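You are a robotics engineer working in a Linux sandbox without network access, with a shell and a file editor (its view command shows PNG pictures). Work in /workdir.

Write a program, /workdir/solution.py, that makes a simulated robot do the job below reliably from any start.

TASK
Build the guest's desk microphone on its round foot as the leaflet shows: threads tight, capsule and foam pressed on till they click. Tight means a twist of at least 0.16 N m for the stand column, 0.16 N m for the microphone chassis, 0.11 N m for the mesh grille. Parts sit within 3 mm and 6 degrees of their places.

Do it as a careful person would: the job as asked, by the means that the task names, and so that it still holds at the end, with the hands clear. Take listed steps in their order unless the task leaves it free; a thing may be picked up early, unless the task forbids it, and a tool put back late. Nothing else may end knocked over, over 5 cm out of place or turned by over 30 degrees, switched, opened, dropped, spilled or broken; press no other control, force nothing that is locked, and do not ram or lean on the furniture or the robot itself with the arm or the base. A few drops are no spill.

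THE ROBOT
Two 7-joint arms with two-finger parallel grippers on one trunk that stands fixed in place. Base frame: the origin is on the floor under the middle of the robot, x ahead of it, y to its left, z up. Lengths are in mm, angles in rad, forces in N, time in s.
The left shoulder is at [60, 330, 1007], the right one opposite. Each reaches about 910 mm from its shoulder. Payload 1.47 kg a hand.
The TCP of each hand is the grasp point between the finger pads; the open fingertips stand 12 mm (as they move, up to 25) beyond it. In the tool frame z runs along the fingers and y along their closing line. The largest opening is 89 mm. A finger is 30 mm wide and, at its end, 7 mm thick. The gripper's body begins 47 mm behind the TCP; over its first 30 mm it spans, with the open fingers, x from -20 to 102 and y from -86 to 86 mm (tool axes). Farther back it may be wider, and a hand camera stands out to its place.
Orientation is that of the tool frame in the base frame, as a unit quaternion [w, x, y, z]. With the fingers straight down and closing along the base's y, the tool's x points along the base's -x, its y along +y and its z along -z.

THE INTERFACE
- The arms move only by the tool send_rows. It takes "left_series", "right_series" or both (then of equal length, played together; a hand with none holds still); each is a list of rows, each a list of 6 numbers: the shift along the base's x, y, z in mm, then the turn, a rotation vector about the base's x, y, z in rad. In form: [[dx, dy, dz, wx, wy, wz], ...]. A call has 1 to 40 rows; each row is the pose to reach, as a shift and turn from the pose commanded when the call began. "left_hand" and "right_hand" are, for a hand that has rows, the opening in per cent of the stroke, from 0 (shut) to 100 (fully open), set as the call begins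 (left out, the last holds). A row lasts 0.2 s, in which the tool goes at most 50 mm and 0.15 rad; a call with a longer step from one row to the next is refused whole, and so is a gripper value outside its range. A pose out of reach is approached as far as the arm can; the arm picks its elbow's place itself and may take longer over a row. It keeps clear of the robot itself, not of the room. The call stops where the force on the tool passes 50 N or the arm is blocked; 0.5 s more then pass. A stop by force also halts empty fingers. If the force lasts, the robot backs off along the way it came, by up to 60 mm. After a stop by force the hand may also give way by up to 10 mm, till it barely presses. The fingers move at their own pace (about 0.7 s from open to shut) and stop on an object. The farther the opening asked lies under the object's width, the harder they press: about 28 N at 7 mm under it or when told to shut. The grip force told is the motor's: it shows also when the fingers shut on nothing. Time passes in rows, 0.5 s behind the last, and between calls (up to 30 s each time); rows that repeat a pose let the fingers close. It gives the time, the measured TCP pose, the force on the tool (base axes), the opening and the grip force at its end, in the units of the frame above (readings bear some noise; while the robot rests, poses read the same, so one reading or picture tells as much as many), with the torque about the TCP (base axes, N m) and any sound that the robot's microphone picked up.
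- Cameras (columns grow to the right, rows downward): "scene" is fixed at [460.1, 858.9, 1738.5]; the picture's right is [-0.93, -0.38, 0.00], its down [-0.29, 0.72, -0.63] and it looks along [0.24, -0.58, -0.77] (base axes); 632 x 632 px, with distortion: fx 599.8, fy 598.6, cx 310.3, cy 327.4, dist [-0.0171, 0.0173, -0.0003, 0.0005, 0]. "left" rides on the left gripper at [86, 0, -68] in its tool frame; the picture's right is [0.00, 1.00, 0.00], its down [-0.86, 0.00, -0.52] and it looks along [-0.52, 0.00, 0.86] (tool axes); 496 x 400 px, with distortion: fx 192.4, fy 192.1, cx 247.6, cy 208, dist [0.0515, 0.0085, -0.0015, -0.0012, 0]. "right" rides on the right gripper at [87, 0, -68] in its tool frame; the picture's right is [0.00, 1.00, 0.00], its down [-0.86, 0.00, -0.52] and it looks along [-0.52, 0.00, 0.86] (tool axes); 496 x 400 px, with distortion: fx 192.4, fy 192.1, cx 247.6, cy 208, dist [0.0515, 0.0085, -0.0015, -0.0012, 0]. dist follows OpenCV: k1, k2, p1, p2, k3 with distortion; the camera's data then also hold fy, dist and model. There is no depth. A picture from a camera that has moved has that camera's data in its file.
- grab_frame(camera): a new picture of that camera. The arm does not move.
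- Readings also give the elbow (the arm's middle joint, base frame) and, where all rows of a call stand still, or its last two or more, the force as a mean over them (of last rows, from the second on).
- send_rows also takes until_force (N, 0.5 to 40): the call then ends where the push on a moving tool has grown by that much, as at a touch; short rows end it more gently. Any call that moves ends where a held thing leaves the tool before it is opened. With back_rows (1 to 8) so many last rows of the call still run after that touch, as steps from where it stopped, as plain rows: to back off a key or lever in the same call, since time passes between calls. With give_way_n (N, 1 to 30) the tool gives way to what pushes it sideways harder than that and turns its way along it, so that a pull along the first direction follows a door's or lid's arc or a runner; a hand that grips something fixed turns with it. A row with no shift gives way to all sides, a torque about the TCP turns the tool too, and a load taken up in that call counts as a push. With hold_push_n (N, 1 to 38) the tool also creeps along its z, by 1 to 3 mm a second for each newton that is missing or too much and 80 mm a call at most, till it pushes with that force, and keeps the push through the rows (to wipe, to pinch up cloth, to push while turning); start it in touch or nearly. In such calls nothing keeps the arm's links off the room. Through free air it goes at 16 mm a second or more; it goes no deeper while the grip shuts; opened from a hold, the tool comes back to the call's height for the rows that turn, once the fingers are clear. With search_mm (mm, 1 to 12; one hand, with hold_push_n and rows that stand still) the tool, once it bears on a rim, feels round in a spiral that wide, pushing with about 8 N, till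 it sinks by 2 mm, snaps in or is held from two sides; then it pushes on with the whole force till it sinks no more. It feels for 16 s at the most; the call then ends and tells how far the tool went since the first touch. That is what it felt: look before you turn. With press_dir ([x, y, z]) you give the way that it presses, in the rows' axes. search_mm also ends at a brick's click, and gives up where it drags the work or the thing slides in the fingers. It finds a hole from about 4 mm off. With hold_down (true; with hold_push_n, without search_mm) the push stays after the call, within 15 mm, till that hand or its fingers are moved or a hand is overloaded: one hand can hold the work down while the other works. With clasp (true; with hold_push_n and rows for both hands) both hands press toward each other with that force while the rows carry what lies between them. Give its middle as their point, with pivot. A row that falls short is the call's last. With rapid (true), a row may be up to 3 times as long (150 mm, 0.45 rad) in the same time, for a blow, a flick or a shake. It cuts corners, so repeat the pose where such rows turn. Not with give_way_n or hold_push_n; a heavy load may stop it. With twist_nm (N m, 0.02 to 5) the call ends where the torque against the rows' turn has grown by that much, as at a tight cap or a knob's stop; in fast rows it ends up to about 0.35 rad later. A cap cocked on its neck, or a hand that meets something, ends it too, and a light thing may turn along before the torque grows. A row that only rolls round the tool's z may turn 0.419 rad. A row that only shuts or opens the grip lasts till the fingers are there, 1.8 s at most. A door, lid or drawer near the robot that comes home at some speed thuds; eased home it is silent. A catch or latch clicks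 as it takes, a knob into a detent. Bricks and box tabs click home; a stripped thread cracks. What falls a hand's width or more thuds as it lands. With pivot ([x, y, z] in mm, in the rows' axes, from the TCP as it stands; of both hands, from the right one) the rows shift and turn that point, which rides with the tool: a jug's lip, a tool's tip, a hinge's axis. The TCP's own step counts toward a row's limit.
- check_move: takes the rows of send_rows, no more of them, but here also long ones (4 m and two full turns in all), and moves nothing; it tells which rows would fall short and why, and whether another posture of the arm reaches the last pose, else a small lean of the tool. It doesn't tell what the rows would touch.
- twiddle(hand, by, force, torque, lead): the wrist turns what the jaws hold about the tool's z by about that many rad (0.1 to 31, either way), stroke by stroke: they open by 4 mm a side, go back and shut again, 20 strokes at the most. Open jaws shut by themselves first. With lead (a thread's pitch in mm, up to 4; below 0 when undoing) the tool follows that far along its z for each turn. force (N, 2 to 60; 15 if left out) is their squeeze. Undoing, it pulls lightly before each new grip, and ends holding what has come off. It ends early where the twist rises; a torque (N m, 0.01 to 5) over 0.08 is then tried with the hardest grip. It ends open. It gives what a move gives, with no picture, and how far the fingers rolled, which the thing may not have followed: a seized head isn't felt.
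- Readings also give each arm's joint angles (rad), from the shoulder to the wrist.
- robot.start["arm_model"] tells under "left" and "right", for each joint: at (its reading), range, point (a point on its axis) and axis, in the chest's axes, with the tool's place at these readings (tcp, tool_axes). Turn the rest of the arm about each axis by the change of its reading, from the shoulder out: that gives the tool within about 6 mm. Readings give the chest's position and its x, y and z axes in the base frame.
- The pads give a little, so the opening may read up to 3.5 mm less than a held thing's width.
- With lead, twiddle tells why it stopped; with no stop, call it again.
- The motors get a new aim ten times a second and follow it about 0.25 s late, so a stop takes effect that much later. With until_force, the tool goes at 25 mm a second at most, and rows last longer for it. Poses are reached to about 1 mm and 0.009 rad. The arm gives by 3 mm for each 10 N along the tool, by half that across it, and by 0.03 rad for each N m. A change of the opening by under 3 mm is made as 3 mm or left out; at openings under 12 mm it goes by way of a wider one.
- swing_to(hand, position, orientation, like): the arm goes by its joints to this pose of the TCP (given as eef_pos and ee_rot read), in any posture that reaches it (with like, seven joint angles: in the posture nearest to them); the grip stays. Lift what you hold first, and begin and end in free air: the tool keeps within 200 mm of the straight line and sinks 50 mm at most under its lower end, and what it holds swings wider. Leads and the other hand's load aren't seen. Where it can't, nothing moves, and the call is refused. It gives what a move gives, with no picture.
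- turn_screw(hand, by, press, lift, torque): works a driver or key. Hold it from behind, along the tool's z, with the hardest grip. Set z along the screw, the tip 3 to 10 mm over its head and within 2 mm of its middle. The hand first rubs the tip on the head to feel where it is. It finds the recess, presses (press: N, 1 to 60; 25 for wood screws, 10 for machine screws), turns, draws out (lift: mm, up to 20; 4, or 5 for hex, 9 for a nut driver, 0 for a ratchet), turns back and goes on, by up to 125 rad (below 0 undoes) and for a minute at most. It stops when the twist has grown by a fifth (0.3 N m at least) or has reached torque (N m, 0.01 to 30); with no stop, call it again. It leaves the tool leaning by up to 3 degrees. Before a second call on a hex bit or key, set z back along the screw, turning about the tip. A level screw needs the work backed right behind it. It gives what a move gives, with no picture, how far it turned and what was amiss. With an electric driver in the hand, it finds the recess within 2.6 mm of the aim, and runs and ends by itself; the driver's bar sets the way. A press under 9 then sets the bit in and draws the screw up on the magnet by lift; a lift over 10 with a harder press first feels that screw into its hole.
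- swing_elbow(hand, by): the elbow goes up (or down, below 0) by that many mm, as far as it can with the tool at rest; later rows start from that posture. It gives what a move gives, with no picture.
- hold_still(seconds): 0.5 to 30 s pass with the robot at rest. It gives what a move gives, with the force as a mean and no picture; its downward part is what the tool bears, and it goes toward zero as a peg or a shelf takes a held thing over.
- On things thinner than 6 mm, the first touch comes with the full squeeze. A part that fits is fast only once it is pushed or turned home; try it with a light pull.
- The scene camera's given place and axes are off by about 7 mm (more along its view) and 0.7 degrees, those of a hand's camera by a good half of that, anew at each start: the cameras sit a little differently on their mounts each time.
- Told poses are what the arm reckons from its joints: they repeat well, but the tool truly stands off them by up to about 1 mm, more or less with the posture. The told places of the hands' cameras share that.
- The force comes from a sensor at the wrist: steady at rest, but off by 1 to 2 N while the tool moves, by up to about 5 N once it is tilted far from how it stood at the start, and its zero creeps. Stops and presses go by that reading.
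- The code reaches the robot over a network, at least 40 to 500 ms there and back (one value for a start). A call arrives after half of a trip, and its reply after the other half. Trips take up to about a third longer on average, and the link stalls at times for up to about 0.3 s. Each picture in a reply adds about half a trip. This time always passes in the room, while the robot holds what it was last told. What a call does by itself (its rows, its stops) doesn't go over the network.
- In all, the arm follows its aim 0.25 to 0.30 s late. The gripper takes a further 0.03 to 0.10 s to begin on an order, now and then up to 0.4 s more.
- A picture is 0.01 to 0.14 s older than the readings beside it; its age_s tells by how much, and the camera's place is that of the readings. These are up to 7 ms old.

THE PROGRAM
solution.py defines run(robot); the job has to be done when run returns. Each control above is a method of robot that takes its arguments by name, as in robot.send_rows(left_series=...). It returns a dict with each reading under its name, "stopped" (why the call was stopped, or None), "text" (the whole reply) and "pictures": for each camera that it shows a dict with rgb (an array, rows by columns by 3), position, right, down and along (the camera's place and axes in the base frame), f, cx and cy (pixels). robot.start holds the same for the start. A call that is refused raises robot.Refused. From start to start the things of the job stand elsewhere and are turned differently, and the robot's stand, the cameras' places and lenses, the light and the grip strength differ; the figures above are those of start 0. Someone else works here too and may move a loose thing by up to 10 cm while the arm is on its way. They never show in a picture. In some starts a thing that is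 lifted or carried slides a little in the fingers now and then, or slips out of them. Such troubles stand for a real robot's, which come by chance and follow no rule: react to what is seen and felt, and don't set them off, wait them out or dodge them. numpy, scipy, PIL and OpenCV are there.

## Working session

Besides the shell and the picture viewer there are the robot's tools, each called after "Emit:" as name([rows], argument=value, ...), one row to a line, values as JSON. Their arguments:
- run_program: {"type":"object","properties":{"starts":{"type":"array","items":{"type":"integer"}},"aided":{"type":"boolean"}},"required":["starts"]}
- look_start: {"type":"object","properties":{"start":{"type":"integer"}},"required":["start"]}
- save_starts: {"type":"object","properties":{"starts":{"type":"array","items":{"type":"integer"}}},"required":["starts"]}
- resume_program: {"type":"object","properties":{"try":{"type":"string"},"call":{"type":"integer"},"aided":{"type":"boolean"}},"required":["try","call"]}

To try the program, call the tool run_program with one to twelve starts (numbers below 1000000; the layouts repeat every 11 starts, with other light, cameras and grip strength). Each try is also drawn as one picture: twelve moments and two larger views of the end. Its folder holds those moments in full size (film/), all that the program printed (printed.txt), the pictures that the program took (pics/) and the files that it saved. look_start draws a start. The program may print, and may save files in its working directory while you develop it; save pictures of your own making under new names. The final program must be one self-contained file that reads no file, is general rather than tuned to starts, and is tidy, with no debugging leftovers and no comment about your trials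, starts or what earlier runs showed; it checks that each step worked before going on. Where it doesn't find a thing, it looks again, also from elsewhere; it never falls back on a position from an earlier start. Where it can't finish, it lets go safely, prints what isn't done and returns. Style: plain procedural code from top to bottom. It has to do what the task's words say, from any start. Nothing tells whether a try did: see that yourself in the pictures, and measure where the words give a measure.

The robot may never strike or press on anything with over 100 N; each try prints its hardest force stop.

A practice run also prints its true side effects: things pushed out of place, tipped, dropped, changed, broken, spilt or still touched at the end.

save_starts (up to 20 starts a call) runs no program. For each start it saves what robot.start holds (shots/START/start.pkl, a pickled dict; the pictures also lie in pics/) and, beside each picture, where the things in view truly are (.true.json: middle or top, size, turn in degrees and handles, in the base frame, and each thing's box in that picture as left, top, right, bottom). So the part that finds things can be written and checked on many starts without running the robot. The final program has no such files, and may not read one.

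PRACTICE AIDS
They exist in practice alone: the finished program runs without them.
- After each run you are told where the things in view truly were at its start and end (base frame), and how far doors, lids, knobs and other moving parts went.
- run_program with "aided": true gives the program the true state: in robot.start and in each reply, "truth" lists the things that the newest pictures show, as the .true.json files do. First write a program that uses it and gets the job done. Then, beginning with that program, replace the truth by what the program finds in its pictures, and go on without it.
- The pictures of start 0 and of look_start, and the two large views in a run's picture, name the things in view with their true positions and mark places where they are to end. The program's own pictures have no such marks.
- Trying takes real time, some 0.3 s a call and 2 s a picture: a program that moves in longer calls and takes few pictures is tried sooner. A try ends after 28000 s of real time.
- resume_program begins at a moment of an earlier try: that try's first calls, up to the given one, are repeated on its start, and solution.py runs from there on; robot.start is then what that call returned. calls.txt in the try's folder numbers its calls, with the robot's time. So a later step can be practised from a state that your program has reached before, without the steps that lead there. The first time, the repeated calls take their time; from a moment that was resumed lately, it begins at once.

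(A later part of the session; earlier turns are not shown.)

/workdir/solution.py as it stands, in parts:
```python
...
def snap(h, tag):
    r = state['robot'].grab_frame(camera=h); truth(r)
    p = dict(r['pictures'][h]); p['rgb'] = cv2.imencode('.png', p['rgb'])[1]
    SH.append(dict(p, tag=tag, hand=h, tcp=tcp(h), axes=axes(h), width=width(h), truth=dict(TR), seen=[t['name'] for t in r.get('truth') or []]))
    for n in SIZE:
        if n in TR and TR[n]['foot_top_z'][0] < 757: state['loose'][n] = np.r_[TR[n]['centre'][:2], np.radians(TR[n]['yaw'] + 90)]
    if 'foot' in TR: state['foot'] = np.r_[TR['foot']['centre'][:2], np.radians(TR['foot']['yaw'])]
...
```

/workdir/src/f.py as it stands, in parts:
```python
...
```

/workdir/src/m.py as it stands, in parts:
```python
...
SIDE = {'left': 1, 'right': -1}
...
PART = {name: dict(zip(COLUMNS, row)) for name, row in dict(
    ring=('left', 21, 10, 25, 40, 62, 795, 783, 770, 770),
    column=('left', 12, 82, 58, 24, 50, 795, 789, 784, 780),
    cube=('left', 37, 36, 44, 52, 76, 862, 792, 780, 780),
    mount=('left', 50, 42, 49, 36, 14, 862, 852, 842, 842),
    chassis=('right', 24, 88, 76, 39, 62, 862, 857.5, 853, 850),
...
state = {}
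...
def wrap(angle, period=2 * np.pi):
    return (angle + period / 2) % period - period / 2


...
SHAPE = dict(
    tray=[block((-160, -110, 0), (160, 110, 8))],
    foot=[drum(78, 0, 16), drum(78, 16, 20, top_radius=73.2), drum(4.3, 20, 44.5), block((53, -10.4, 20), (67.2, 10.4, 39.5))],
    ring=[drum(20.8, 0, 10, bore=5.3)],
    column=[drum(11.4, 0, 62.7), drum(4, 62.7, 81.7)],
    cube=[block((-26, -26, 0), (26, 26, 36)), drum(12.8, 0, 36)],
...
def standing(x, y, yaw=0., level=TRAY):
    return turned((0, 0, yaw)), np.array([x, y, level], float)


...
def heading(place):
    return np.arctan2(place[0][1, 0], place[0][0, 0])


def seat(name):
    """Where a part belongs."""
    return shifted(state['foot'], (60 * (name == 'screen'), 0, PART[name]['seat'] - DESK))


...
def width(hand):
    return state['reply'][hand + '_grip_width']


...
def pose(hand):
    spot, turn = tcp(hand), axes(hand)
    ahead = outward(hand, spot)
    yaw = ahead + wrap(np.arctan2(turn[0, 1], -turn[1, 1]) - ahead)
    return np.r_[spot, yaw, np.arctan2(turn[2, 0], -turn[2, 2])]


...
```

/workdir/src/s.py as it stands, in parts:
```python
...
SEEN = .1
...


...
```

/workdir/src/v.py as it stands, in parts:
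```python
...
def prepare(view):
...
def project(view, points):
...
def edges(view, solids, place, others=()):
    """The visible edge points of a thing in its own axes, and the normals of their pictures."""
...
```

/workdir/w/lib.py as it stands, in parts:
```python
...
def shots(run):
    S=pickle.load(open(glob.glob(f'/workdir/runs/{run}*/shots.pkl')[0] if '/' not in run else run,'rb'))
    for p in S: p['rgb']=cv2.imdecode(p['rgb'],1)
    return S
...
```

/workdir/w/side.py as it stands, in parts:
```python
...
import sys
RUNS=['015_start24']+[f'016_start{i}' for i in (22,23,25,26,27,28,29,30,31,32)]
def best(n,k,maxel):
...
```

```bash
    i=s.index('def '+name+'('); j=s.find('\n\n\ndef ',i)
    return s[:i]+s[j+3:]
for n in ('standing','shifted','heading','search'): s=cut(s,n)
s=s.replace('shifted(place, change[:6])','shifted(place, change[:3], change[3:6])').replace('shifted(place, change), total','shifted(place, change[:3], change[3:]), total')
s=s.replace('''    levels = [shifted(place, np.array([0, 0, z, 0, 0, 0])) for z in np.arange(-12, 12.1, 2)]
    seen = [search([view], solids, levels, 15, 1.5, others)[1] - place[1] for view in views]
''','''    shifts = np.vstack([level_grid(21, 21, 1.5) + z * UP for z in np.arange(-12, 12.1, 2)])
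    seen = [shifts[np.hstack([agreement([view], solids, place, others, some) for some in np.split(shifts, 13)]).argmax()] for view in views]
''')
s=s.replace('def fit_mount','''def level_grid(span_x, span_y, step):
    x, y = np.mgrid[-(span_x // step):span_x // step + 1, -(span_y // step):span_y // step + 1] * step
    return np.c_[x.ravel(), y.ravel(), np.zeros(x.size)]


def fit_mount''')
s=s.replace('''            for radius, level in sorted({(below, low[2]), (above, high[2]), (bore, low[2]), (bore, high[2])} - circles):
                circles.add((radius, level))
''','''            for radius, level in (below, low[2]), (above, high[2]), (bore, low[2]), (bore, high[2]):
                if (radius, level + solid['at'][2]) in circles:
                    continue
                circles.add((radius, level + solid['at'][2]))
''')
open('/workdir/src/v.py','w').write(s)
E
cat > src/f.py <<'E'


# Finding

def filling(solids, count=70):
    """Points spread evenly through the solids."""
    points = []
    for solid in solids:
        reach = max(solid.get('radii', [1e3]))
        low, high = np.maximum(solid['low'], [-reach, -reach, -1e3]), np.minimum(solid['high'], [reach, reach, 1e3])
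        inner = np.random.default_rng(0).uniform(low, high, (int(np.prod(high - low) ** .67) + 5, 3))
        if 'radii' in solid:
            radius = np.hypot(inner[:, 0], inner[:, 1])
            inner = inner[(radius < reach) & (radius >= solid['bore'])]
        points.append(inner @ solid['turn'].T + solid['at'])
    points = np.vstack(points)
    return points[np.linspace(0, len(points) - 1, count).astype(int)]


# The piece of each thing that has its look; hues as middle, spread and least saturation; the turn after which
# a part that is not round looks the same.
LOOK = dict(SHAPE, cube=[drum(26, 33, 36, bore=14)], capsule=SHAPE['capsule'][1:], screen=[drum(4, 24, 46), drum(1, 46, 100)])
FILLING = {name: filling(solids) for name, solids in LOOK.items()}
HUE = dict(ring=(20, 11, .5), cube=(172, 18, .25), board=(135, 28, .25), sleeve=(221, 14, .45), capsule=(48, 13, .3), foam=(0, 10, .55))
PERIOD = dict(cube=np.pi / 2, mount=np.pi / 2, chassis=np.pi, board=np.pi, screen=np.pi)


def likeness(view, name):
    """For each pixel, from 0 to 1, whether it has the look of that thing."""
    if name not in view:
        rgb = view['smooth'] / state['white'][view['hand']]
        grey = rgb.mean(-1) / np.percentile(rgb.mean(-1), 92)
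        hue, saturation, _ = cv2.split(cv2.cvtColor(np.float32(rgb), cv2.COLOR_RGB2HSV))
        if name in HUE:
            middle, spread, least = HUE[name]
            like = (np.abs(wrap(hue - middle, 360)) < spread) & (saturation > least)
        elif name == 'tray':
            like = (grey > .7) & (saturation < .2)
        elif name == 'mount':
            like = ((.55 - grey) * 5) * (saturation < .35)
        elif name == 'screen':
            like = (cv2.morphologyEx(grey, cv2.MORPH_BLACKHAT, np.ones((17, 17))) * 5 - .2) * (saturation < .35) * (grey < .55)
        elif name == 'grille':
            pits = cv2.morphologyEx(grey, cv2.MORPH_BLACKHAT, np.ones((7, 7)))
            like = cv2.blur(np.float32((pits > .05) & (saturation < .2)), (7, 7)) * 3
        else:
            soft = cv2.GaussianBlur(rgb, (0, 0), 1.2)
            warmth = 1.5 * (soft @ [1, 1, -2]) / (soft.sum(-1) + 50)
            like = ((warmth - .008) * 50) * (saturation < .22) * (grey > .3)
        view[name] = np.float32(like).clip(0, 1)
    return view[name]


def coverage(views, name, place, others=(), shifts=np.zeros((1, 3))):
    """For each shift of the thing, how much of it lies on pixels that have its look."""
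    points, total, count = FILLING[name] @ place[0].T + place[1], np.zeros(len(shifts)), 3
    for view in views:
        seen = points[in_sight(view, points, others)]
        total, count = total + sample(likeness(view, name), project(view, seen + shifts[:, None])).sum(-1), count + len(seen)
    return total / count


def best_place(views, name, places, shifts, others=()):
    scores = np.array([agreement(views, SHAPE[name], place, others, shifts) + .6 * coverage(views, name, place, others, shifts)
                       for place in places])
    which, where = np.unravel_index(scores.argmax(), scores.shape)
    return places[which][0], places[which][1] + shifts[where]


def fit_score(views, name, place, others=()):
    return agreement(views, SHAPE[name], place, others)[0] * coverage(views, name, place, others)[0]


def peaks(spots, heat, count):
    found, heat = [], heat.copy()
    least = max(.5 * heat.max(), .05)
    while len(found) < count and heat.max() > least:
        found.append(spots[heat.argmax()])
        heat[np.linalg.norm(spots - found[-1], axis=1) < 25] = -1
    return found


def find_tray(views, hand):
    """A tray is a light oblong with a darker desk all round it."""
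    spots = level_grid(160, 200, 8) + [620, 300 * SIDE[hand], DESK + 4]
    border = np.array([(x, y, 0) for x in np.linspace(-1, 1, 9) for y in np.linspace(-1, 1, 7) if max(abs(x), abs(y)) == 1])
    best = (-np.inf, None)
    for yaw in np.radians(np.arange(-114, -65, 4)):
        inner, outer = ([sample(likeness(view, 'tray'), project(view, spots[:, None] + (border * size) @ turned((0, 0, yaw)).T))
                         for view in views] for size in ((150, 100, 0), (170, 120, 0)))
        heat = np.mean(inner, (0, 2)) - np.mean(outer, (0, 2))
        if heat.max() > best[0]:
            best = (heat.max(), standing(*spots[heat.argmax(), :2], yaw, DESK))
    places = [shifted(best[1], z * UP, a * UP) for z in (-8, -4, 0, 4, 8) for a in (-.04, -.02, 0, .02, .04)]
    place = refine(views, SHAPE['tray'], best_place(views, 'tray', places, level_grid(10, 10, 2.5)), [5, 5, 5, 0, 0, .05])
    return place if best[0] > .25 else None


def floor_at(spot):
    for turn, origin in state['trays'].values():
        if (np.abs((spot - origin) @ turn)[:2] < (160, 110)).all():
            return TRAY
    return FOOT_TOP if state['foot'] and np.linalg.norm((state['foot'][1] - spot)[:2]) < 75 else DESK


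def find_foot(views, middle, span):
    """The foot's place, looked for within span of the middle."""
    disc, shifts, place = SHAPE['foot'][:2], level_grid(span, span, 3), standing(*middle[:2], 0, DESK)
    shift = shifts[np.hstack([agreement(views, disc, place, (), some) for some in np.array_split(shifts, 10)]).argmax()]
    place = refine(views, disc, shifted(place, shift), [3, 3, 2, 0, 0, 0])
    places = [shifted(place, turn=a * UP) for a in np.radians(np.arange(0, 360, 2))]
    place = max(places, key=lambda p: agreement(views, SHAPE['foot'][3:], p)[0]
                + np.mean([sample(likeness(view, 'mount'), project(view, p[1] + p[0] @ [60, 0, 32])) for view in views]))
    place = refine(views, SHAPE['foot'], place, [3, 3, 2, 0, 0, .1])
    return (place[0], np.r_[place[1][:2], DESK]) if agreement(views, SHAPE['foot'], place)[0] > .35 else None


def find_part(views, name, spots):
    """How well a standing part fits near these spots, and its best place there."""
    others = things(name)
    spots = np.c_[spots[:, :2], np.full(len(spots), TRAY)]
    for solids, place in things(name, 'foot'):
        spots = spots[np.min([distance(solids, place, spots + z * UP) for z in (5, 35)], 0) > 5]
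    weights = [in_sight(view, spots + FILLING[name].mean(0), others) for view in views]
    heat = sum(weight * sample(likeness(view, name), project(view, spots[:, None] + FILLING[name][::2])).mean(-1)
               for view, weight in zip(views, weights)) / (np.sum(weights, 0) + .2)
    lean = .03 if name in ('board', 'screen') else 0
    best = (0., None)
    for spot in peaks(spots, heat, 3):
        places = [shifted(standing(*spot[:2], yaw, floor_at(spot)), turn=(0, tilt, 0))
                  for yaw in np.arange(0, PERIOD.get(name, .1), .131) for tilt in ((-lean, 0, lean) if name == 'screen' else [0])]
        place = best_place(views, name, places, level_grid(12, 12, 2), others)
        place = best_place(views, name, [place], level_grid(5, 5, .7), others)
        place = refine(views, SHAPE[name], place, [2, 2, .3, lean, lean, .1 * (name in PERIOD)], others)
        best = max(best, (fit_score(views, name, place, others), place), key=lambda found: found[0])
    return best
E
cat > src/s.py <<'E'


# Getting ready

FINDING_ORDER = 'ring cube mount screen column foam sleeve capsule board grille chassis'.split()
SEEN = .1


def unfold(hand):
    """Raises the hand and brings the arm into its working posture."""
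    x, y, z, yaw, _ = pose(hand)
    move(hand, [min(x, 430), y, max(z, 1060), yaw, 0], 89)
    turn = np.roll(Rotation.from_matrix(tool_axes(0, .35)).as_quat(), 1)
    state['reply'] = state['robot'].swing_to(hand=hand, position=[500., 370. * SIDE[hand], 1060.],
                                             orientation=turn.tolist(), like=[0, -.4, 0, 2., 0, 1.9, 0])


def overview(hand, attempt):
    """Pictures of the hand's half of the desk from above, from other spots at each attempt."""
    views = []
    for x, y, pitch in (500, 380, .55), (400, 250, .75), (590, 270, .5), (560, 80, .55):
        move(hand, [x - 25 * attempt, (y + 30 * attempt) * SIDE[hand], 1035, 0, pitch], 89)
        views.append(picture(hand))
    return views


def map_parts(hand, views):
    """Finds the hand's parts on and round its tray, and tells whether it found them all."""
    turn, origin = state['trays'][hand]
    names = [name for name in FINDING_ORDER if PART[name]['hand'] == hand and name not in state['built']]
    for name in names:
        state['loose'][name] = None
        for spots in level_grid(156, 106, 4), level_grid(280, 200, 5):
            score, place = find_part(views, name, spots @ turn.T + origin)
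            if score > SEEN:
                state['loose'][name] = place
                break
    return all(state['loose'][name] for name in names)


def survey(hand):
    """Finds the hand's tray, its parts and the foot."""
    for attempt in range(3):
        views = overview(hand, attempt)
        tray = find_tray(views, hand)
        if not tray:
            continue
        floor = FILLING['tray'] @ tray[0].T + tray[1]
        white = np.median(np.vstack([sample(view['smooth'], project(view, floor[in_sight(view, floor)])) for view in views]), 0)
        state['white'][hand] = white / white.mean()
        state['mount'][hand][:3] += camera(views[0])[0] @ UP * (DESK - tray[1][2])
        state['trays'][hand] = (tray[0], np.r_[tray[1][:2], DESK])
        state['far'] = max(origin[0] for _, origin in state['trays'].values()) + 135
        state['foot'] = find_foot(views[2:], [660, 0], 180) or state['foot']
        if map_parts(hand, views) and state['foot']:
            return views
    raise Trouble('the foot, the %s tray or one of its parts is not to be seen' % hand)


def work_spot():
    """The spot straight in front of the foot at which both hands reach over the whole microphone."""
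    spot = state['foot'][1][:2].copy()
    while not all(reachable(hand, [*spot, z, outward(hand, spot), 0]) for hand, z in (('left', 950), ('right', 1035))):
        spot[0] -= 2
    return spot


def draw_foot_near(hand):
    """Slides the bare foot into reach by its stud."""
    for _ in range(4):
        stud, yaw = state['foot'][1], outward(hand, state['foot'][1])
        if stud[0] - work_spot()[0] < 7:
            return
        pitch = next((p for p in (0, .15, .3, .45) if reachable(hand, [*stud[:2], 840, yaw, p])), .6)
        hold = np.r_[stud + (36 + 12 * pitch) * UP - 12 * tool_axes(yaw, pitch)[:, 2], yaw, pitch]
        travel(hand, moved(hold, 45 * UP), 50)
        state['foot'] = find_foot([picture(hand)], stud, 110) or state['foot']
        shift = state['foot'][1] - stud
        if np.linalg.norm(shift) < 12:
            move(hand, [moved(hold, shift + 35 * UP), moved(hold, shift)], step=10, until_force=8)
            grip(hand, 0)
            start = tcp(hand)
            if width(hand) > 4:
                nudge(hand, [work_spot()[0] - state['foot'][1][0] - 4, 0, 0], 10)
            grip(hand, 50)
            state['foot'] = (state['foot'][0], state['foot'][1] + (tcp(hand) - start) * [1, 1, 0])
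            nudge(hand, 45 * UP)
    raise Trouble('the foot did not come into reach')


def calibrate(hand):
    """Measures how the camera sits on the hand by looking at the bare foot from all round."""
    for _ in range(3):
        spot = state['foot'][1]
        above = np.r_[spot[:2], 960, outward(hand, spot), 0]
        travel(hand, above, 80)
        views = [picture(hand)]
        state['foot'] = find_foot(views, spot, 110) or state['foot']
        if np.linalg.norm(state['foot'][1] - spot) > 20:
            draw_foot_near(hand)
            continue
        for shift, turn in (-130, 0), (0, 2.1), (0, -4.2), (120, 0):
            if shift:
                nudge(hand, shift * UP, 40)
            else:
                roll(hand, turn)
            views.append(picture(hand))
        place = fit_mount(views, SHAPE['foot'], state['foot'], things('foot'))
        if agreement(views, SHAPE['foot'], place, things('foot'))[0] > .5:
            state['foot'] = place
            return
    raise Trouble('the %s camera does not show the foot clearly' % hand)


# Picking up

def held_place(hand):
    turn, origin = state['held']['place']
    return axes(hand) @ turn, tcp(hand) + axes(hand) @ origin


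def plan_grip(hand, name):
    """The gripping pose for a standing part that has most room and least tilt."""
    part, place, plans = PART[name], state['loose'][name], []
    yaws = np.arange(-3.2, 3.3, .2)
    if name in PERIOD:
        yaws = heading(place) + np.pi / 2 * (name == 'chassis') + PERIOD[name] * np.arange(-4, 5)
    for yaw in yaws:
        for pitch in 0, .15, -.15, .3, -.3, .45:
            lean = tool_axes(yaw, pitch)[:, 2] + UP
            hold = np.r_[place[1] + place[0][:, 2] * (part['grip'] + 10 * abs(pitch)) - 12 * lean, yaw, pitch]
            top = moved(hold, 55 * UP)
            if reachable(hand, top):
                room = min(25, clearance([hold] + between(hold, top, 14, 1), hand_spheres(max(part['clear'], part['held'])), name))
                awkward = name in PERIOD and abs(yaw - outward(hand, state['foot'][1])) > 2.45
                plans.append((room - 3 * abs(yaw - pose(hand)[3]) - 60 * abs(pitch) - 8 * awkward, hold))
    if not plans:
        raise Trouble('it stands out of reach')
    return max(plans, key=lambda plan: plan[0])[1]


def approach(hand, name):
    """Looks at the part from beside and above it, until it is where it was thought to be; gives the gripping pose."""
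    part = PART[name]
    rise = (part['height'] + 38 - part['grip']) * UP
    for _ in range(4):
        expected, hold = state['loose'][name], plan_grip(hand, name)
        sides = [moved(hold, rise + 25 * UP + tool_axes(hold[3]) @ [x, y, 0]) for x in (0, -30) for y in (40, -40)]
        aside = max(sides, key=lambda p: min(25, clearance([p], hand_spheres(part['clear']))) + 100 * reachable(hand, p))
        views = []
        for goal in aside, moved(hold, rise):
            travel(hand, goal, part['clear'])
            views.append(picture(hand))
            score, place = find_part(views, name, level_grid(120, 120, 3) + expected[1])
            if score < SEEN:
                raise Trouble('it is no longer where it was seen')
            state['loose'][name] = place
            if np.linalg.norm(place[1] - expected[1]) > 12:
                break
        else:
            if name == 'board' or fit_score(views[1:], name, place, things(name)) > .6 * score:
                spin = wrap(heading(place) - heading(expected), PERIOD[name]) if name in PERIOD else 0
                return hold + np.r_[place[1] - expected[1] + (place[0] - expected[0])[:, 2] * part['grip'], spin, 0]
    raise Trouble('it does not stay in one place')


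def settle(hand, spot, offset=(0, 0, 0)):
    """Brings a point of the tool over the spot, against the arm's stickiness."""
    for _ in range(4):
        error = (spot - tcp(hand) - axes(hand) @ offset) * [1, 1, 0]
        if np.linalg.norm(error) < .3:
            break
        nudge(hand, error)


def take_hold(hand, name, place):
    """Shuts the fingers on the part at this place. The mount is held from inside, and the foam lightly."""
    part = PART[name]
    grip(hand, part['held'] if name in ('mount', 'foam') else 0)
    if not max(part['held'] - 4.5, 1) < width(hand) < part['held'] + 3:
        raise Trouble('the fingers did not close on it')
    spin = wrap(heading(place) - pose(hand)[3]) if name in PERIOD else 0
    if name != 'mount':
        spin -= wrap(spin, np.pi / 2)
    state['held'] = dict(name=name, hand=hand, source=pose(hand), place=(
        tool_axes(0, pose(hand)[4]).T @ turned(spin * UP), (place[1] - tcp(hand)) @ axes(hand) * [1, 0, 1]))
    state['loose'][name] = None


def look_at_held(hand, view):
    """Follows a part that has slid or turned in the fingers."""
    name, place, others = state['held']['name'], held_place(hand), things()
    slides = level_grid(4, 14, .5)[:, [0, 2, 1]] * [name != 'board', 0, 1]
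    shifts, spins = slides @ axes(hand).T, (0, -.05, .05, -.1, .1) if name in PERIOD else [0]
    places = [shifted(place, turn=spin * UP) for spin in spins]
    scores = np.array([agreement([view], SHAPE[name], p, others, shifts) + .3 * coverage([view], name, p, others, shifts)
                       - np.abs(slides) @ [.02, 0, .004] - .2 * abs(spin) for p, spin in zip(places, spins)])
    which, where = np.unravel_index(scores.argmax(), scores.shape)
    freedom = np.abs(place[0].T @ axes(hand)) @ [.3 * (name != 'board'), .2 * (name == 'mount'), 3]
    turn, origin = refine([view], SHAPE[name], (places[which][0], place[1] + shifts[where]),
                          [*freedom, 0, 0, .03 * (name in PERIOD)], others, (2, 1.5, 1.5))
    state['held']['place'] = axes(hand).T @ turn, (origin - tcp(hand)) @ axes(hand)


def pick_up(hand, name):
    hold = approach(hand, name)
    move(hand, np.r_[hold[:2], tcp(hand)[2] - 8, hold[3:]])
    if move(hand, hold, step=5, until_force=6) and tcp(hand)[2] > hold[2] + 3:
        raise Trouble('the fingers met something on the way down')
    settle(hand, hold[:3])
    take_hold(hand, name, state['loose'][name])
    nudge(hand, 48 * UP, 10)


# Fitting

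THREAD_TWIST = dict(column=.28, chassis=.27, grille=.2)
THREAD_TURN = 6 * np.pi
# Tightening the chassis carries it, and the mount under it, this far beyond whole turns.
LEAD = dict(mount=.07, chassis=.32)


def look_at_work(views, *occluders):
    """Finds the foot anew, with what is fixed on it."""
    rigid = [name for name in state['built'] if name in ('ring', 'column', 'chassis', 'capsule', 'grille')]
    solids = SHAPE['foot'] + [dict(solid, at=solid['at'] + (PART[name]['seat'] - DESK) * UP) for name in rigid for solid in SHAPE[name]]
    others = things('foot', *rigid) + list(occluders)
    for shifts in level_grid(5, 5, 1), level_grid(110, 110, 2.5):
        shift = shifts[agreement(views, solids, state['foot'], others, shifts).argmax()]
        place = refine(views, solids, (state['foot'][0], state['foot'][1] + shift), [2, 2, 0, 0, 0, .01], others)
        if agreement(views, solids, place, others)[0] > .3:
            state['foot'] = place
            return
    raise Trouble('the foot is not to be seen')


def placing_pose(hand, level):
    """The pose that holds the part over its seat, rightly turned, with its underside at this level."""
    name, (turn, origin), (yaw, pitch) = state['held']['name'], state['held']['place'], pose(hand)[3:]
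    target, pitch = seat(name), np.arctan2(turn[0, 2], -turn[2, 2])
    ahead = outward(hand, target[1])
    if name in PERIOD:
        wanted = heading(target) + LEAD.get(name, 0) + state['rails'] * (name == 'board')
        yaw += wrap(wanted - heading(held_place(hand)), PERIOD[name])
        yaw -= PERIOD[name] * np.sign(yaw - ahead) * (abs(yaw - ahead) > 2.6)
    else:
        yaw = ahead + np.clip(yaw - ahead, -1, 1 if abs(pitch) > .05 else 2.4)
    return np.r_[np.r_[target[1][:2], level] - tool_axes(yaw, pitch) @ origin, yaw, pitch]


def bring_over(hand, name):
    """Carries the part over its seat and lines it up by what the camera shows of both."""
    level = max(PART[name]['mouth'], 884 * ('mount' in state['built'])) + 16
    travel(hand, placing_pose(hand, level))
    for _ in range(3):
        view = picture(hand)
        look_at_held(hand, view)
        look_at_work([view], (SHAPE[name], held_place(hand)))
        goal = placing_pose(hand, level)
        near = np.linalg.norm(goal[:2] - tcp(hand)[:2]) < 4
        move(hand, goal, step=20)
        if near:
            break


def lower(hand, name):
    """Lowers the part until it rests; where it meets a rim, feels round for the way in."""
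    part, spot = PART[name], seat(name)[1]
    probes = [(0, 0, 0)] * 2 + [(r * np.cos(a), r * np.sin(a), 0) for r, count in ((1.1, 6), (2.3, 10))
                                for a in pose(hand)[3] + np.arange(count) * (np.pi + 2 * np.pi / count * (count % 4 == 0))]
    move(hand, placing_pose(hand, part['mouth'] + 4), step=5, until_force=4)
    for probe in probes:
        settle(hand, spot + probe, state['held']['place'][1])
        for level, step in (part['touch'] + 6, 4), (part['touch'] - 5 * (name != 'board'), 1.5):
            depth = held_place(hand)[1][2] - level
            if depth > 0 and nudge(hand, -depth * UP, step, until_force=4):
                break
        if held_place(hand)[1][2] > part['entered'] and name != 'screen' and not any(probe):
            look_at_held(hand, picture(hand))
        if held_place(hand)[1][2] <= part['entered']:
            return
        nudge(hand, 5 * UP)
    raise Trouble('it does not go into its place')


def let_go(hand):
    name, state['held'] = state['held']['name'], None
    grip(hand, PART[name]['clear'])


def regrip(hand, name, back):
    """Takes a new grip on a part that sits on its thread, with the wrist turned back."""
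    state['held'] = None
    grip(hand, PART[name]['held'] + 14)
    roll(hand, back)
    settle(hand, seat(name)[1])
    grip(hand, 0)
    if abs(width(hand) - PART[name]['held']) > 4:
        raise Trouble('the fingers lost it on the thread')


def twist(hand, count=1):
    """The torque with which the work resists a clockwise turn."""
    readings = [state['reply'][hand + '_torque'][2]]
    readings += [send(hand, [np.zeros(6)])[hand + '_torque'][2] for _ in range(count - 1)]
    return np.mean(readings)


def screw_down(hand, name):
    """Runs the part down its thread in long strokes, then tightens it in small steps."""
    ahead = outward(hand, seat(name)[1])
    if abs(pose(hand)[4]) > .03:
        let_go(hand)
        move(hand, np.r_[seat(name)[1][:2], PART[name]['touch'] + PART[name]['grip'], pose(hand)[3], 0])
        regrip(hand, name, 0)

    def room(needed):
        """Makes room for the wrist to turn on; the chassis can be gripped anew only after half a turn."""
        if pose(hand)[3] - needed < ahead - 2.6:
            regrip(hand, name, np.pi if name == 'chassis' else ahead + 2.4 - pose(hand)[3])
        return pose(hand)[3] - ahead + 2.6

    left = THREAD_TURN - .25
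    while left > .05:
        stroke = min(left, room(min(left, 1)))
        if roll(hand, -stroke, .17 * stroke, twist_nm=.2):
            break
        left -= stroke
    room(1)
    grip(hand, PART[name]['held'] + 10)
    zero = twist(hand, 4)
    grip(hand, 0)
    for _ in range(150):
        felt = twist(hand) - zero
        if felt > THREAD_TWIST[name] - .03 and twist(hand, 3) - zero > THREAD_TWIST[name]:
            grip(hand, PART[name]['clear'])
            return
        room(.1)
        roll(hand, -.08 if felt < .06 else -.025)
    raise Trouble('the thread does not tighten')


def press(hand, limit):
    """Presses straight down, a little harder each time, until it clicks."""
    zero, depth = state['reply'][hand + '_ft_force'][2], 0
    while not state['clicked'] and depth < 30 and state['reply'][hand + '_ft_force'][2] - zero < limit:
        nudge(hand, -2 * UP, 1)
        depth += 2
    nudge(hand, max(0, state['reply'][hand + '_ft_force'][2] - zero) / 1.5 * UP)


def rise_from(hand, name):
    """Takes the empty fingers up over the work."""
    top = max(PART[n]['seat'] + PART[n]['height'] for n in state['built'] + [name])
    nudge(hand, max(10, top + 36 - tcp(hand)[2]) * UP)


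def seen_in_seat(hand, name):
    """How far over its seat the part is seen, and how far turned from it."""
    views, others = [picture(hand)], things(name)
    look_at_work(views, (SHAPE[name], seat(name)))
    places = [shifted(seat(name), turn=spin * UP) for spin in (np.arange(-.4, .41, .05) if name in PERIOD else [0])]
    place = best_place(views, name, places, np.outer(np.arange(-1, 25), UP), others)
    place = refine(views, SHAPE[name], place, [.5, .5, 2, 0, 0, .05 * (name in PERIOD)], others)
    return place[1][2] - PART[name]['seat'], wrap(heading(place) - heading(seat(name))), fit_score(views, name, place, others)


def fit_part(hand, name):
    pick_up(hand, name)
    bring_over(hand, name)
    state['clicked'] = False
    lower(hand, name)
    if name in THREAD_TWIST:
        screw_down(hand, name)
        if name == 'chassis':
            state['rails'] = wrap(pose(hand)[3] + np.pi / 2 - heading(state['foot']), np.pi)
    else:
        if name == 'capsule':
            press(hand, 32)
        let_go(hand)
    rise_from(hand, name)
    if name in ('capsule', 'foam') and not state['clicked']:
        grip(hand, 12)
        nudge(hand, -25 * UP, 2, until_force=3)
        press(hand, 32)
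        rise_from(hand, name)
        if not state['clicked']:
            raise Trouble('it did not click')
    seen_in_seat(hand, name)


# The pop screen

SCREEN_PITCH = .65


def pick_up_screen(hand):
    """Pinches the top of the disc, so that the screen hangs straight."""
    for _ in range(3):
        expected, views = state['loose']['screen'], []
        for x, y, z, yaw, pitch in (-90, 90, 150, -.8, 1.2), (-110, 15, 245, 0, SCREEN_PITCH):
            travel(hand, np.r_[expected[1] + [x, y, z], yaw, pitch], 60)
            views.append(picture(hand))
        score, place = find_part(views, 'screen', level_grid(120, 120, 3) + expected[1])
        if score < SEEN:
            raise Trouble('it is no longer where it was seen')
        state['loose']['screen'] = place
        if np.linalg.norm(place[1] - expected[1]) < 15:
            break
    yaw = wrap(heading(place) + np.pi / 2, np.pi)
    along = tool_axes(yaw, SCREEN_PITCH)[:, 2]
    hold = np.r_[place[1] + 190 * (.7 * UP + .3 * place[0][:, 2]) - 31 * along, yaw, SCREEN_PITCH]
    move(hand, moved(hold, -50 * along), PART['screen']['clear'])
    if move(hand, hold, step=5, until_force=5):
        raise Trouble('the fingers met something on the way down')
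    take_hold(hand, 'screen', place)
    nudge(hand, 55 * UP, 5)


def look_at_plug(hand, other):
    """The holding hand cannot see the plug, so the other one looks at it and at the socket from two sides."""
    views, place = [], held_place(hand)
    state['loose']['screen'] = place
    for yaw in sorted((.35, 1.57), key=lambda a: abs(a - pose(other)[3])):
        travel(other, np.r_[seat('screen')[1] + turned(yaw * UP) @ [-100, 0, 55], yaw, 1.05], 89)
        views.append(picture(other))
    state['loose']['screen'] = None
    look_at_work(views, (SHAPE['screen'], place))
    disc = place[1] + 200 * place[0][:, 2]
    shifts = np.vstack([level_grid(20, 20, 1) + z * UP for z in range(-9, 10)])
    plug = place[1] + shifts[agreement(views, SHAPE['screen'][:2], place, things(), shifts).argmax()]
    swing = turned(np.cross(place[0][:, 2], disc - plug) / 200)
    turn, origin = refine(views, SHAPE['screen'], (swing @ place[0], plug), [2, 2, 2, .01, .01, .02], things())
    state['held']['place'] = axes(hand).T @ turn, (origin - tcp(hand)) @ axes(hand)


def fit_screen(hand, other):
    pick_up_screen(hand)
    goal, turn = placing_pose(hand, PART['screen']['mouth'] + 17), state['foot'][0]
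    move(hand, [moved(goal, turn @ shift) for shift in ((-115, 88, 0), (-20, 88, 0), (12, 60, 0), (6, 0, 0))], step=15)
    for _ in range(3):
        look_at_plug(hand, other)
        goal = placing_pose(hand, PART['screen']['mouth'] + 10)
        near = np.linalg.norm((held_place(hand)[1] - seat('screen')[1])[:2]) < 3
        move(hand, goal, step=5)
        if near:
            break
    lower(hand, 'screen')
    let_go(hand)
    nudge(hand, -60 * axes(hand)[:, 2])
    seen_in_seat(other, 'screen')


# The whole job

def push_foot_back(home):
    """Slides the finished microphone back to where the foot stood, with two fingertips on its rim."""
    spot = state['foot'][1]
    hand = 'right' if spot[1] > -10 else 'left'
    behind = np.r_[spot + [-112, 0, 29], -np.pi * SIDE[hand], -.35]
    travel(hand, moved(behind, [-30, 0, 40]), 60)
    move(hand, behind, step=10)
    nudge(hand, [home[0] - spot[0] + 22, 0, 0], 5, until_force=30)
    nudge(hand, [-40, 0, 10])
    withdraw(hand)


def recover(hand, name):
    """Puts back what is still held, and looks over the desk anew."""
    if state['held']:
        source = state['held']['source']
        nudge(hand, max(0, PART[name]['mouth'] + 16 - held_place(hand)[1][2]) * UP)
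        travel(hand, moved(source, 48 * UP))
        move(hand, moved(source, -5 * UP), step=4, until_force=4)
    state['held'] = None
    grip(hand, PART[name]['clear'])
    nudge(hand, 60 * UP)
    withdraw(hand)
    for attempt in range(3):
        if map_parts(hand, overview(hand, attempt)):
            return
    raise Trouble('the %s is not to be seen standing' % name)


def build():
    for hand in SIDE:
        unfold(hand)
    views = {'left': survey('left')}
    withdraw('left')
    views['right'] = survey('right')
    home = state['foot'][1]
    draw_foot_near('right')
    calibrate('right')
    withdraw('right')
    calibrate('left')
    for hand in SIDE:
        map_parts(hand, views[hand])
    working = 'left'
    for name, part in PART.items():
        if part['hand'] != working:
            withdraw(working)
            working = part['hand']
        for attempt in range(5):
            try:
                if name == 'screen':
                    fit_screen('left', 'right')
                else:
                    fit_part(working, name)
                state['built'].append(name)
                break
            except Trouble as trouble:
                print('The %s: %s.' % (name, trouble))
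                recover(working, name)
        else:
            raise Trouble('the %s could not be fitted' % name)
    for hand in SIDE:
        withdraw(hand)
    if home[0] - state['foot'][1][0] > 15:
        push_foot_back(home)


def run(robot):
    state.update(robot=robot, reply=robot.start, foot=None, trays={}, loose={}, built=[], held=None, far=2000., rails=0.,
                 clicked=False, mount={hand: np.zeros(6) for hand in SIDE}, white={hand: np.ones(3) for hand in SIDE})
    try:
        build()
        print('The microphone is built.')
    except (Trouble, robot.Refused) as trouble:
        print('Stopped: %s. Not fitted: %s.' % (trouble, ', '.join(name for name in PART if name not in state['built']) or 'nothing'))
E
grep -n "0.[0-9]* \[" runs/014_start7/printed.txt | head -30; sed -n 1,5p runs/014_start7/calls.txt
```

```text
14:0.02 [76.0, -110.0, -90.0] None
15:0.02 [74.0, -110.0, -90.0] None
16:0.02 [72.0, -110.0, -90.0] None
17:0.03 [69.0, -110.0, -90.0] None
18:0.04 [67.0, -110.0, -90.0] None
19:0.07 [65.0, -110.0, -90.0] None
20:0.1 [63.0, -110.0, -90.0] None
21:0.12 [60.0, -110.0, -90.0] None
22:0.16 [58.0, -110.0, -90.0] None
23:0.14 [56.0, -110.0, -90.0] None
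24:0.19 [54.0, -110.0, -90.0] None
25:0.18 [51.0, -111.0, -90.0] None
26:0.2 [49.0, -111.0, -90.0] None
27:0.21 [47.0, -111.0, -90.0] None
28:0.3 [45.0, -112.0, -90.0] None
29:0.28 [43.0, -112.0, -90.0] None
30:0.22 [42.0, -113.0, -90.0] None
31:0.23 [42.0, -113.0, -90.0] None
32:0.23 [41.0, -114.0, -90.0] None
33:0.27 [41.0, -114.0, -90.0] None
34:0.25 [40.0, -114.0, -90.0] None
35:0.3 [38.0, -115.0, -90.0] None
36:0.31 [36.0, -115.0, -90.0] None
37:0.34 [34.0, -116.0, -90.0] None
43:down [535.0, 32.7, 1018.2] F [0.4, 0.1, 0.7] T [-0.05, 0.07, 0.0] w 13.6 0.1 ['stopped in row 22 (right hand): force'] ('windscreen', [535.0, 33.0, 967.0], -96.0, 0)
1 3.2 s swing_to
2 7.0 s swing_to
3 9.1 s send_rows
4 10.2 s send_rows
5 11.1 s send_rows
```

```bash
cd /workdir && sed -i 's/grille=.2)/grille=.18)/' src/s.py && cat > src/d.py <<'E'


# ---- debug wrapper (not part of the final program)
import pickle, time, copy, traceback, sys
np.set_printoptions(precision=1, suppress=True, linewidth=250)
SH, TR, LOG, SNAP, NC = [], {}, [], {}, [0]
HELP = True
def _log(*a): LOG.append('%4d %5.0f ' % (NC[0], state['reply']['time_s']) + ' '.join(str(round(x, 2)) if isinstance(x, float) else str(x) for x in a))
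def _truth(r):
    for t in r.get('truth') or []:
        n = t['name'].split()[-1]; TR['foam' if n == 'windscreen' else n] = t
def _st(): return copy.deepcopy({k: v for k, v in state.items() if k not in ('robot', 'reply')})
def _t(n):
    if n not in TR or 'foot' not in TR: return ''
    t, f = TR[n], TR['foot']
    return '<%s %d %d z%d y%d t%d>' % (n, t['centre'][0] - f['centre'][0] * (n != 'foot'), t['centre'][1] - f['centre'][1] * (n != 'foot'), t['foot_top_z'][0], t['yaw'], t['tilt'])
def _err(n, pl):
    if pl is None or n not in TR: return np.full(4, np.nan)
    t = TR[n]; c = pl[1] + pl[0][:, 2] * (PART[n]['height'] / 2 if n in PART else 22)
    return np.r_[c - t['centre'], np.degrees(wrap(heading(pl) - np.radians(t['yaw']), PERIOD.get(n, 2 * np.pi))) if n in PERIOD or n == 'foot' else 0]
class Proxy:
    def __init__(self, robot): self.r, self.start, self.Refused = robot, robot.start, robot.Refused; _truth(robot.start)
    def __getattr__(self, k):
        def call(**kw):
            r = getattr(self.r, k)(**kw); NC[0] += 1; _truth(r)
            if k != 'grab_frame':
                h = kw.get('hand') or ('left' if 'left_series' in kw else 'right')
                ex = [l[:100] for l in r['text'].split('\n') if not l.startswith(('time_s', 'left_', 'right_', 'chest', 'left joints', 'right joints'))]
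                names = [f.name for f in traceback.extract_stack()[:-1] if f.name not in ('w', 'send', 'run', 'build', '<module>')][-3:]
                n = state['held']['name'] if state['held'] else state.get('doing')
                _log('   .', '/'.join(names), h[0], len(kw.get(h + '_series', [])), np.array(r[h + '_eef_pos']), 'F', np.array(r[h + '_ft_force']), r[h + '_torque'][2], 'w', r[h + '_grip_width'], 'q7', r[h + '_joint angles'][6], _t(n), ex or '')
            return r
        return call
def _wrap(name, after=None, before=None):
    f = globals()[name]
    def w(*a, **k):
        if before: before(*a)
        r = f(*a, **k)
        o = after(r, *a) if after else None
        return r if o is None else o
    globals()[name] = w
def _pic(v, h):
    p = {k: x for k, x in v.items() if k not in ('smooth', 'slope', 'fingers')}; p['rgb'] = cv2.imencode('.png', p['rgb'])[1]
    names = [f.name for f in traceback.extract_stack()[:-1] if f.name not in ('w', '_pic')]
    SH.append(dict(p, tag=names[-1], call=NC[0], truth=dict(TR), state=_st())); v['n'] = len(SH) - 1
def _fp(r, views, n, spots):
    e = _err(n, r[1]); bad = not np.linalg.norm(e[:3]) < (12 if len(views) > 2 else 3) or abs(e[3]) > 6 or r[0] < SEEN
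    _log('find', n, [v['n'] for v in views], float(r[0]), e, 'BAD' if bad and n in TR else '')
    if bad and HELP and n in TR and TR[n]['tilt'] < 5: return 1., standing(*TR[n]['centre'][:2], np.radians(TR[n]['yaw']), TR[n]['foot_top_z'][0])
def _begin(h, n='screen'):
    n = n if n in PART else 'screen'; state['doing'] = n; SNAP[NC[0]] = _st(); _log('=====', n)
_wrap('picture', _pic); _wrap('find_part', _fp)
_wrap('find_foot', lambda r, v, *a: _log('foot', [x['n'] for x in v], _err('foot', r)))
_wrap('calibrate', lambda r, h: _log('cal', h, state['mount'][h][:3], _err('foot', state['foot']), _t('foot')))
_wrap('look_at_work', lambda r, v, *a: _log('work', [x['n'] for x in v], state['foot'][1], _err('foot', state['foot'])))
_wrap('take_hold', lambda r, h, n, p: _log('hold', n, width(h), pose(h)[3:], state['held']['place'][1], _err(n, held_place(h))))
_wrap('look_at_held', lambda r, h, v: _log('held', v['n'], state['held']['place'][1], _err(state['held']['name'], held_place(h))))
_wrap('look_at_plug', lambda r, h, o: _log('plug', state['held']['place'][1], held_place(h)[1] - seat('screen')[1], held_place(h)[0][:2, 2] * 57.3, _err('screen', held_place(h))))
_wrap('lower', lambda r, h, n: _log('lowered', held_place(h)[1] - seat(n)[1], _t(n), state['clicked']))
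_wrap('seen_in_seat', lambda r, h, n: _log('seated', len(SH) - 1, np.array(r) * [1, 57.3, 100], _t(n), state['clicked']))
_wrap('fit_part', None, _begin); _wrap('fit_screen', None, _begin)
_wrap('recover', None, lambda h, n: _log('TROUBLE', n, sys.exc_info()[1], _t(n)))
_run = run
def run(robot):
    try: _run(Proxy(robot))
    except Exception: LOG.append(traceback.format_exc()); print('crash')
    finally:
        _log('end', *[_t(n) for n in ['foot', *PART]], 'cpu', round(time.process_time()))
        pickle.dump(SH, open('shots.pkl', 'wb')); pickle.dump(SNAP, open('snap.pkl', 'wb')); open('log.txt', 'w').write('\n'.join(LOG) + '\n')
E
cat > mk.sh <<'E'
cd /workdir; if [ "$1" = d ]; then cat src/m.py src/v.py src/f.py src/s.py src/d.py > solution.py; else cat src/m.py src/v.py src/f.py src/s.py > solution.py; fi; python3 -c "import solution"; rm -rf __pycache__; wc -l solution.py
E
cat > w/dv.py <<'E'
from lib import *
import sys, time, copy
np.set_printoptions(precision=2,suppress=True,linewidth=200)
for f in ('m','v','f','s'): exec(open(f'/workdir/src/{f}.py').read())
OLD=['015_start24']+[f'016_start{i}' for i in (22,23,25,26,27,28,29,30,31,32)]
def runs(*pre): return [os.path.basename(d) for p in pre for d in sorted(glob.glob(f'/workdir/runs/{p}*')) if os.path.exists(d+'/shots.pkl')]
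def reset(): state.update(mount={h:np.zeros(6) for h in SIDE},white={h:np.ones(3) for h in SIDE},trays={},foot=None,loose={},built=[],held=None,far=2000.)
reset()
def use(p): state.update(copy.deepcopy(p['state'])); return prepare(p)
def tplace(p,n):
    t=p['truth'][n]; return standing(*t['centre'][:2],np.radians(t['yaw']),t['foot_top_z'][0])
def err(p,n,pl):
    if pl is None or n not in p['truth']: return np.full(4,np.nan)
    t=p['truth'][n]; c=pl[1]+pl[0][:,2]*(PART[n]['height']/2 if n in PART else 22)
    return np.r_[c-t['centre'],np.degrees(wrap(heading(pl)-np.radians(t['yaw']),PERIOD.get(n,2*np.pi))) if n in PERIOD or n=='foot' else 0]
def draw(p,items,half=60,s=3,c=None):
    P=[project(p,edges(p,SHAPE[n] if isinstance(n,str) else n,pl)[0]@pl[0].T+pl[1]) for n,pl in items if pl]
    if c is None: c=((P[0].min(0)+P[0].max(0))/2) if len(P[0]) else np.array([248,200])
    M=np.array([[s,0,-(c[0]-half)*s],[0,s,-(c[1]-half)*s]],float)
    im=cv2.warpAffine(p['rgb'],M,(int(2*half*s),int(2*half*s)),flags=cv2.INTER_CUBIC)
    for q in np.vstack(P):
        u,v=np.round(M@[*q,1]).astype(int)
        if 0<=u<im.shape[1] and 0<=v<im.shape[0]: im[v:v+2,u:u+2]=(255,0,255)
    return im
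E
sh mk.sh d; cd w; cat > t5.py <<'E'
from dv import *
for r in OLD[:3]:
    S=shots(r); reset(); t0=time.time()
    for h in SIDE:
        V=[prepare(p) for p in S if p['tag'][:2]=='ov' and p['hand']==h]
        overview=lambda *a: [V[0]]+V
        try: survey(h)
        except Trouble as e: print(e)
    print(r,round(time.time()-t0),err(V[0],'foot',state['foot']),*[(n,np.linalg.norm(err(V[0],n,p)[:2]).round().item()) for n,p in state['loose'].items()])
E
python3 t5.py
```

```text
1199 solution.pyTraceback (most recent call last):
  File "/workdir/w/t5.py", line 7, in <module>
    try: survey(h)
         ~~~~~~^^^
  File "<string>", line 44, in survey
  File "<string>", line 22, in overview
  File "<string>", line 190, in move
  File "<string>", line 144, in pose
  File "<string>", line 123, in tcp
KeyError: 'reply'
```

```bash
cd /workdir/w; wc -l ../src/*; sed -i 's/^from dv import \*/from dv import *\nimport dv/; s/        overview=/        dv.overview=/' t5.py; python3 t5.py
```

```text
   69 ../src/d.py
  136 ../src/f.py
  269 ../src/m.py
  529 ../src/s.py
  196 ../src/v.py
   99 ../src/x1.py
 1298 total
the foot, the right tray or one of its parts is not to be seen
015_start24 41 [ 4.18 -4.08  0.   -0.03] ('ring', 6.0) ('cube', 6.0) ('mount', 5.0) ('screen', 7.0) ('column', 6.0) ('foam', 9.0) ('sleeve', 3.0) ('capsule', 5.0) ('board', nan) ('grille', 7.0) ('chassis', 3.0)
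016_start22 20 [ 2.46  1.82  0.   -0.18] ('ring', 9.0) ('cube', 6.0) ('mount', 7.0) ('screen', 6.0) ('column', 7.0) ('foam', 2.0) ('sleeve', 3.0) ('capsule', 2.0) ('board', 5.0) ('grille', 1.0) ('chassis', 3.0)
the foot, the left tray or one of its parts is not to be seen
016_start23 54 [ 7.49 -0.04  0.    0.03] ('ring', 3.0) ('cube', 1.0) ('mount', nan) ('screen', 3.0) ('column', 1.0) ('foam', 8.0) ('sleeve', 7.0) ('capsule', 8.0) ('board', 226.0) ('grille', 8.0) ('chassis', 8.0)
```

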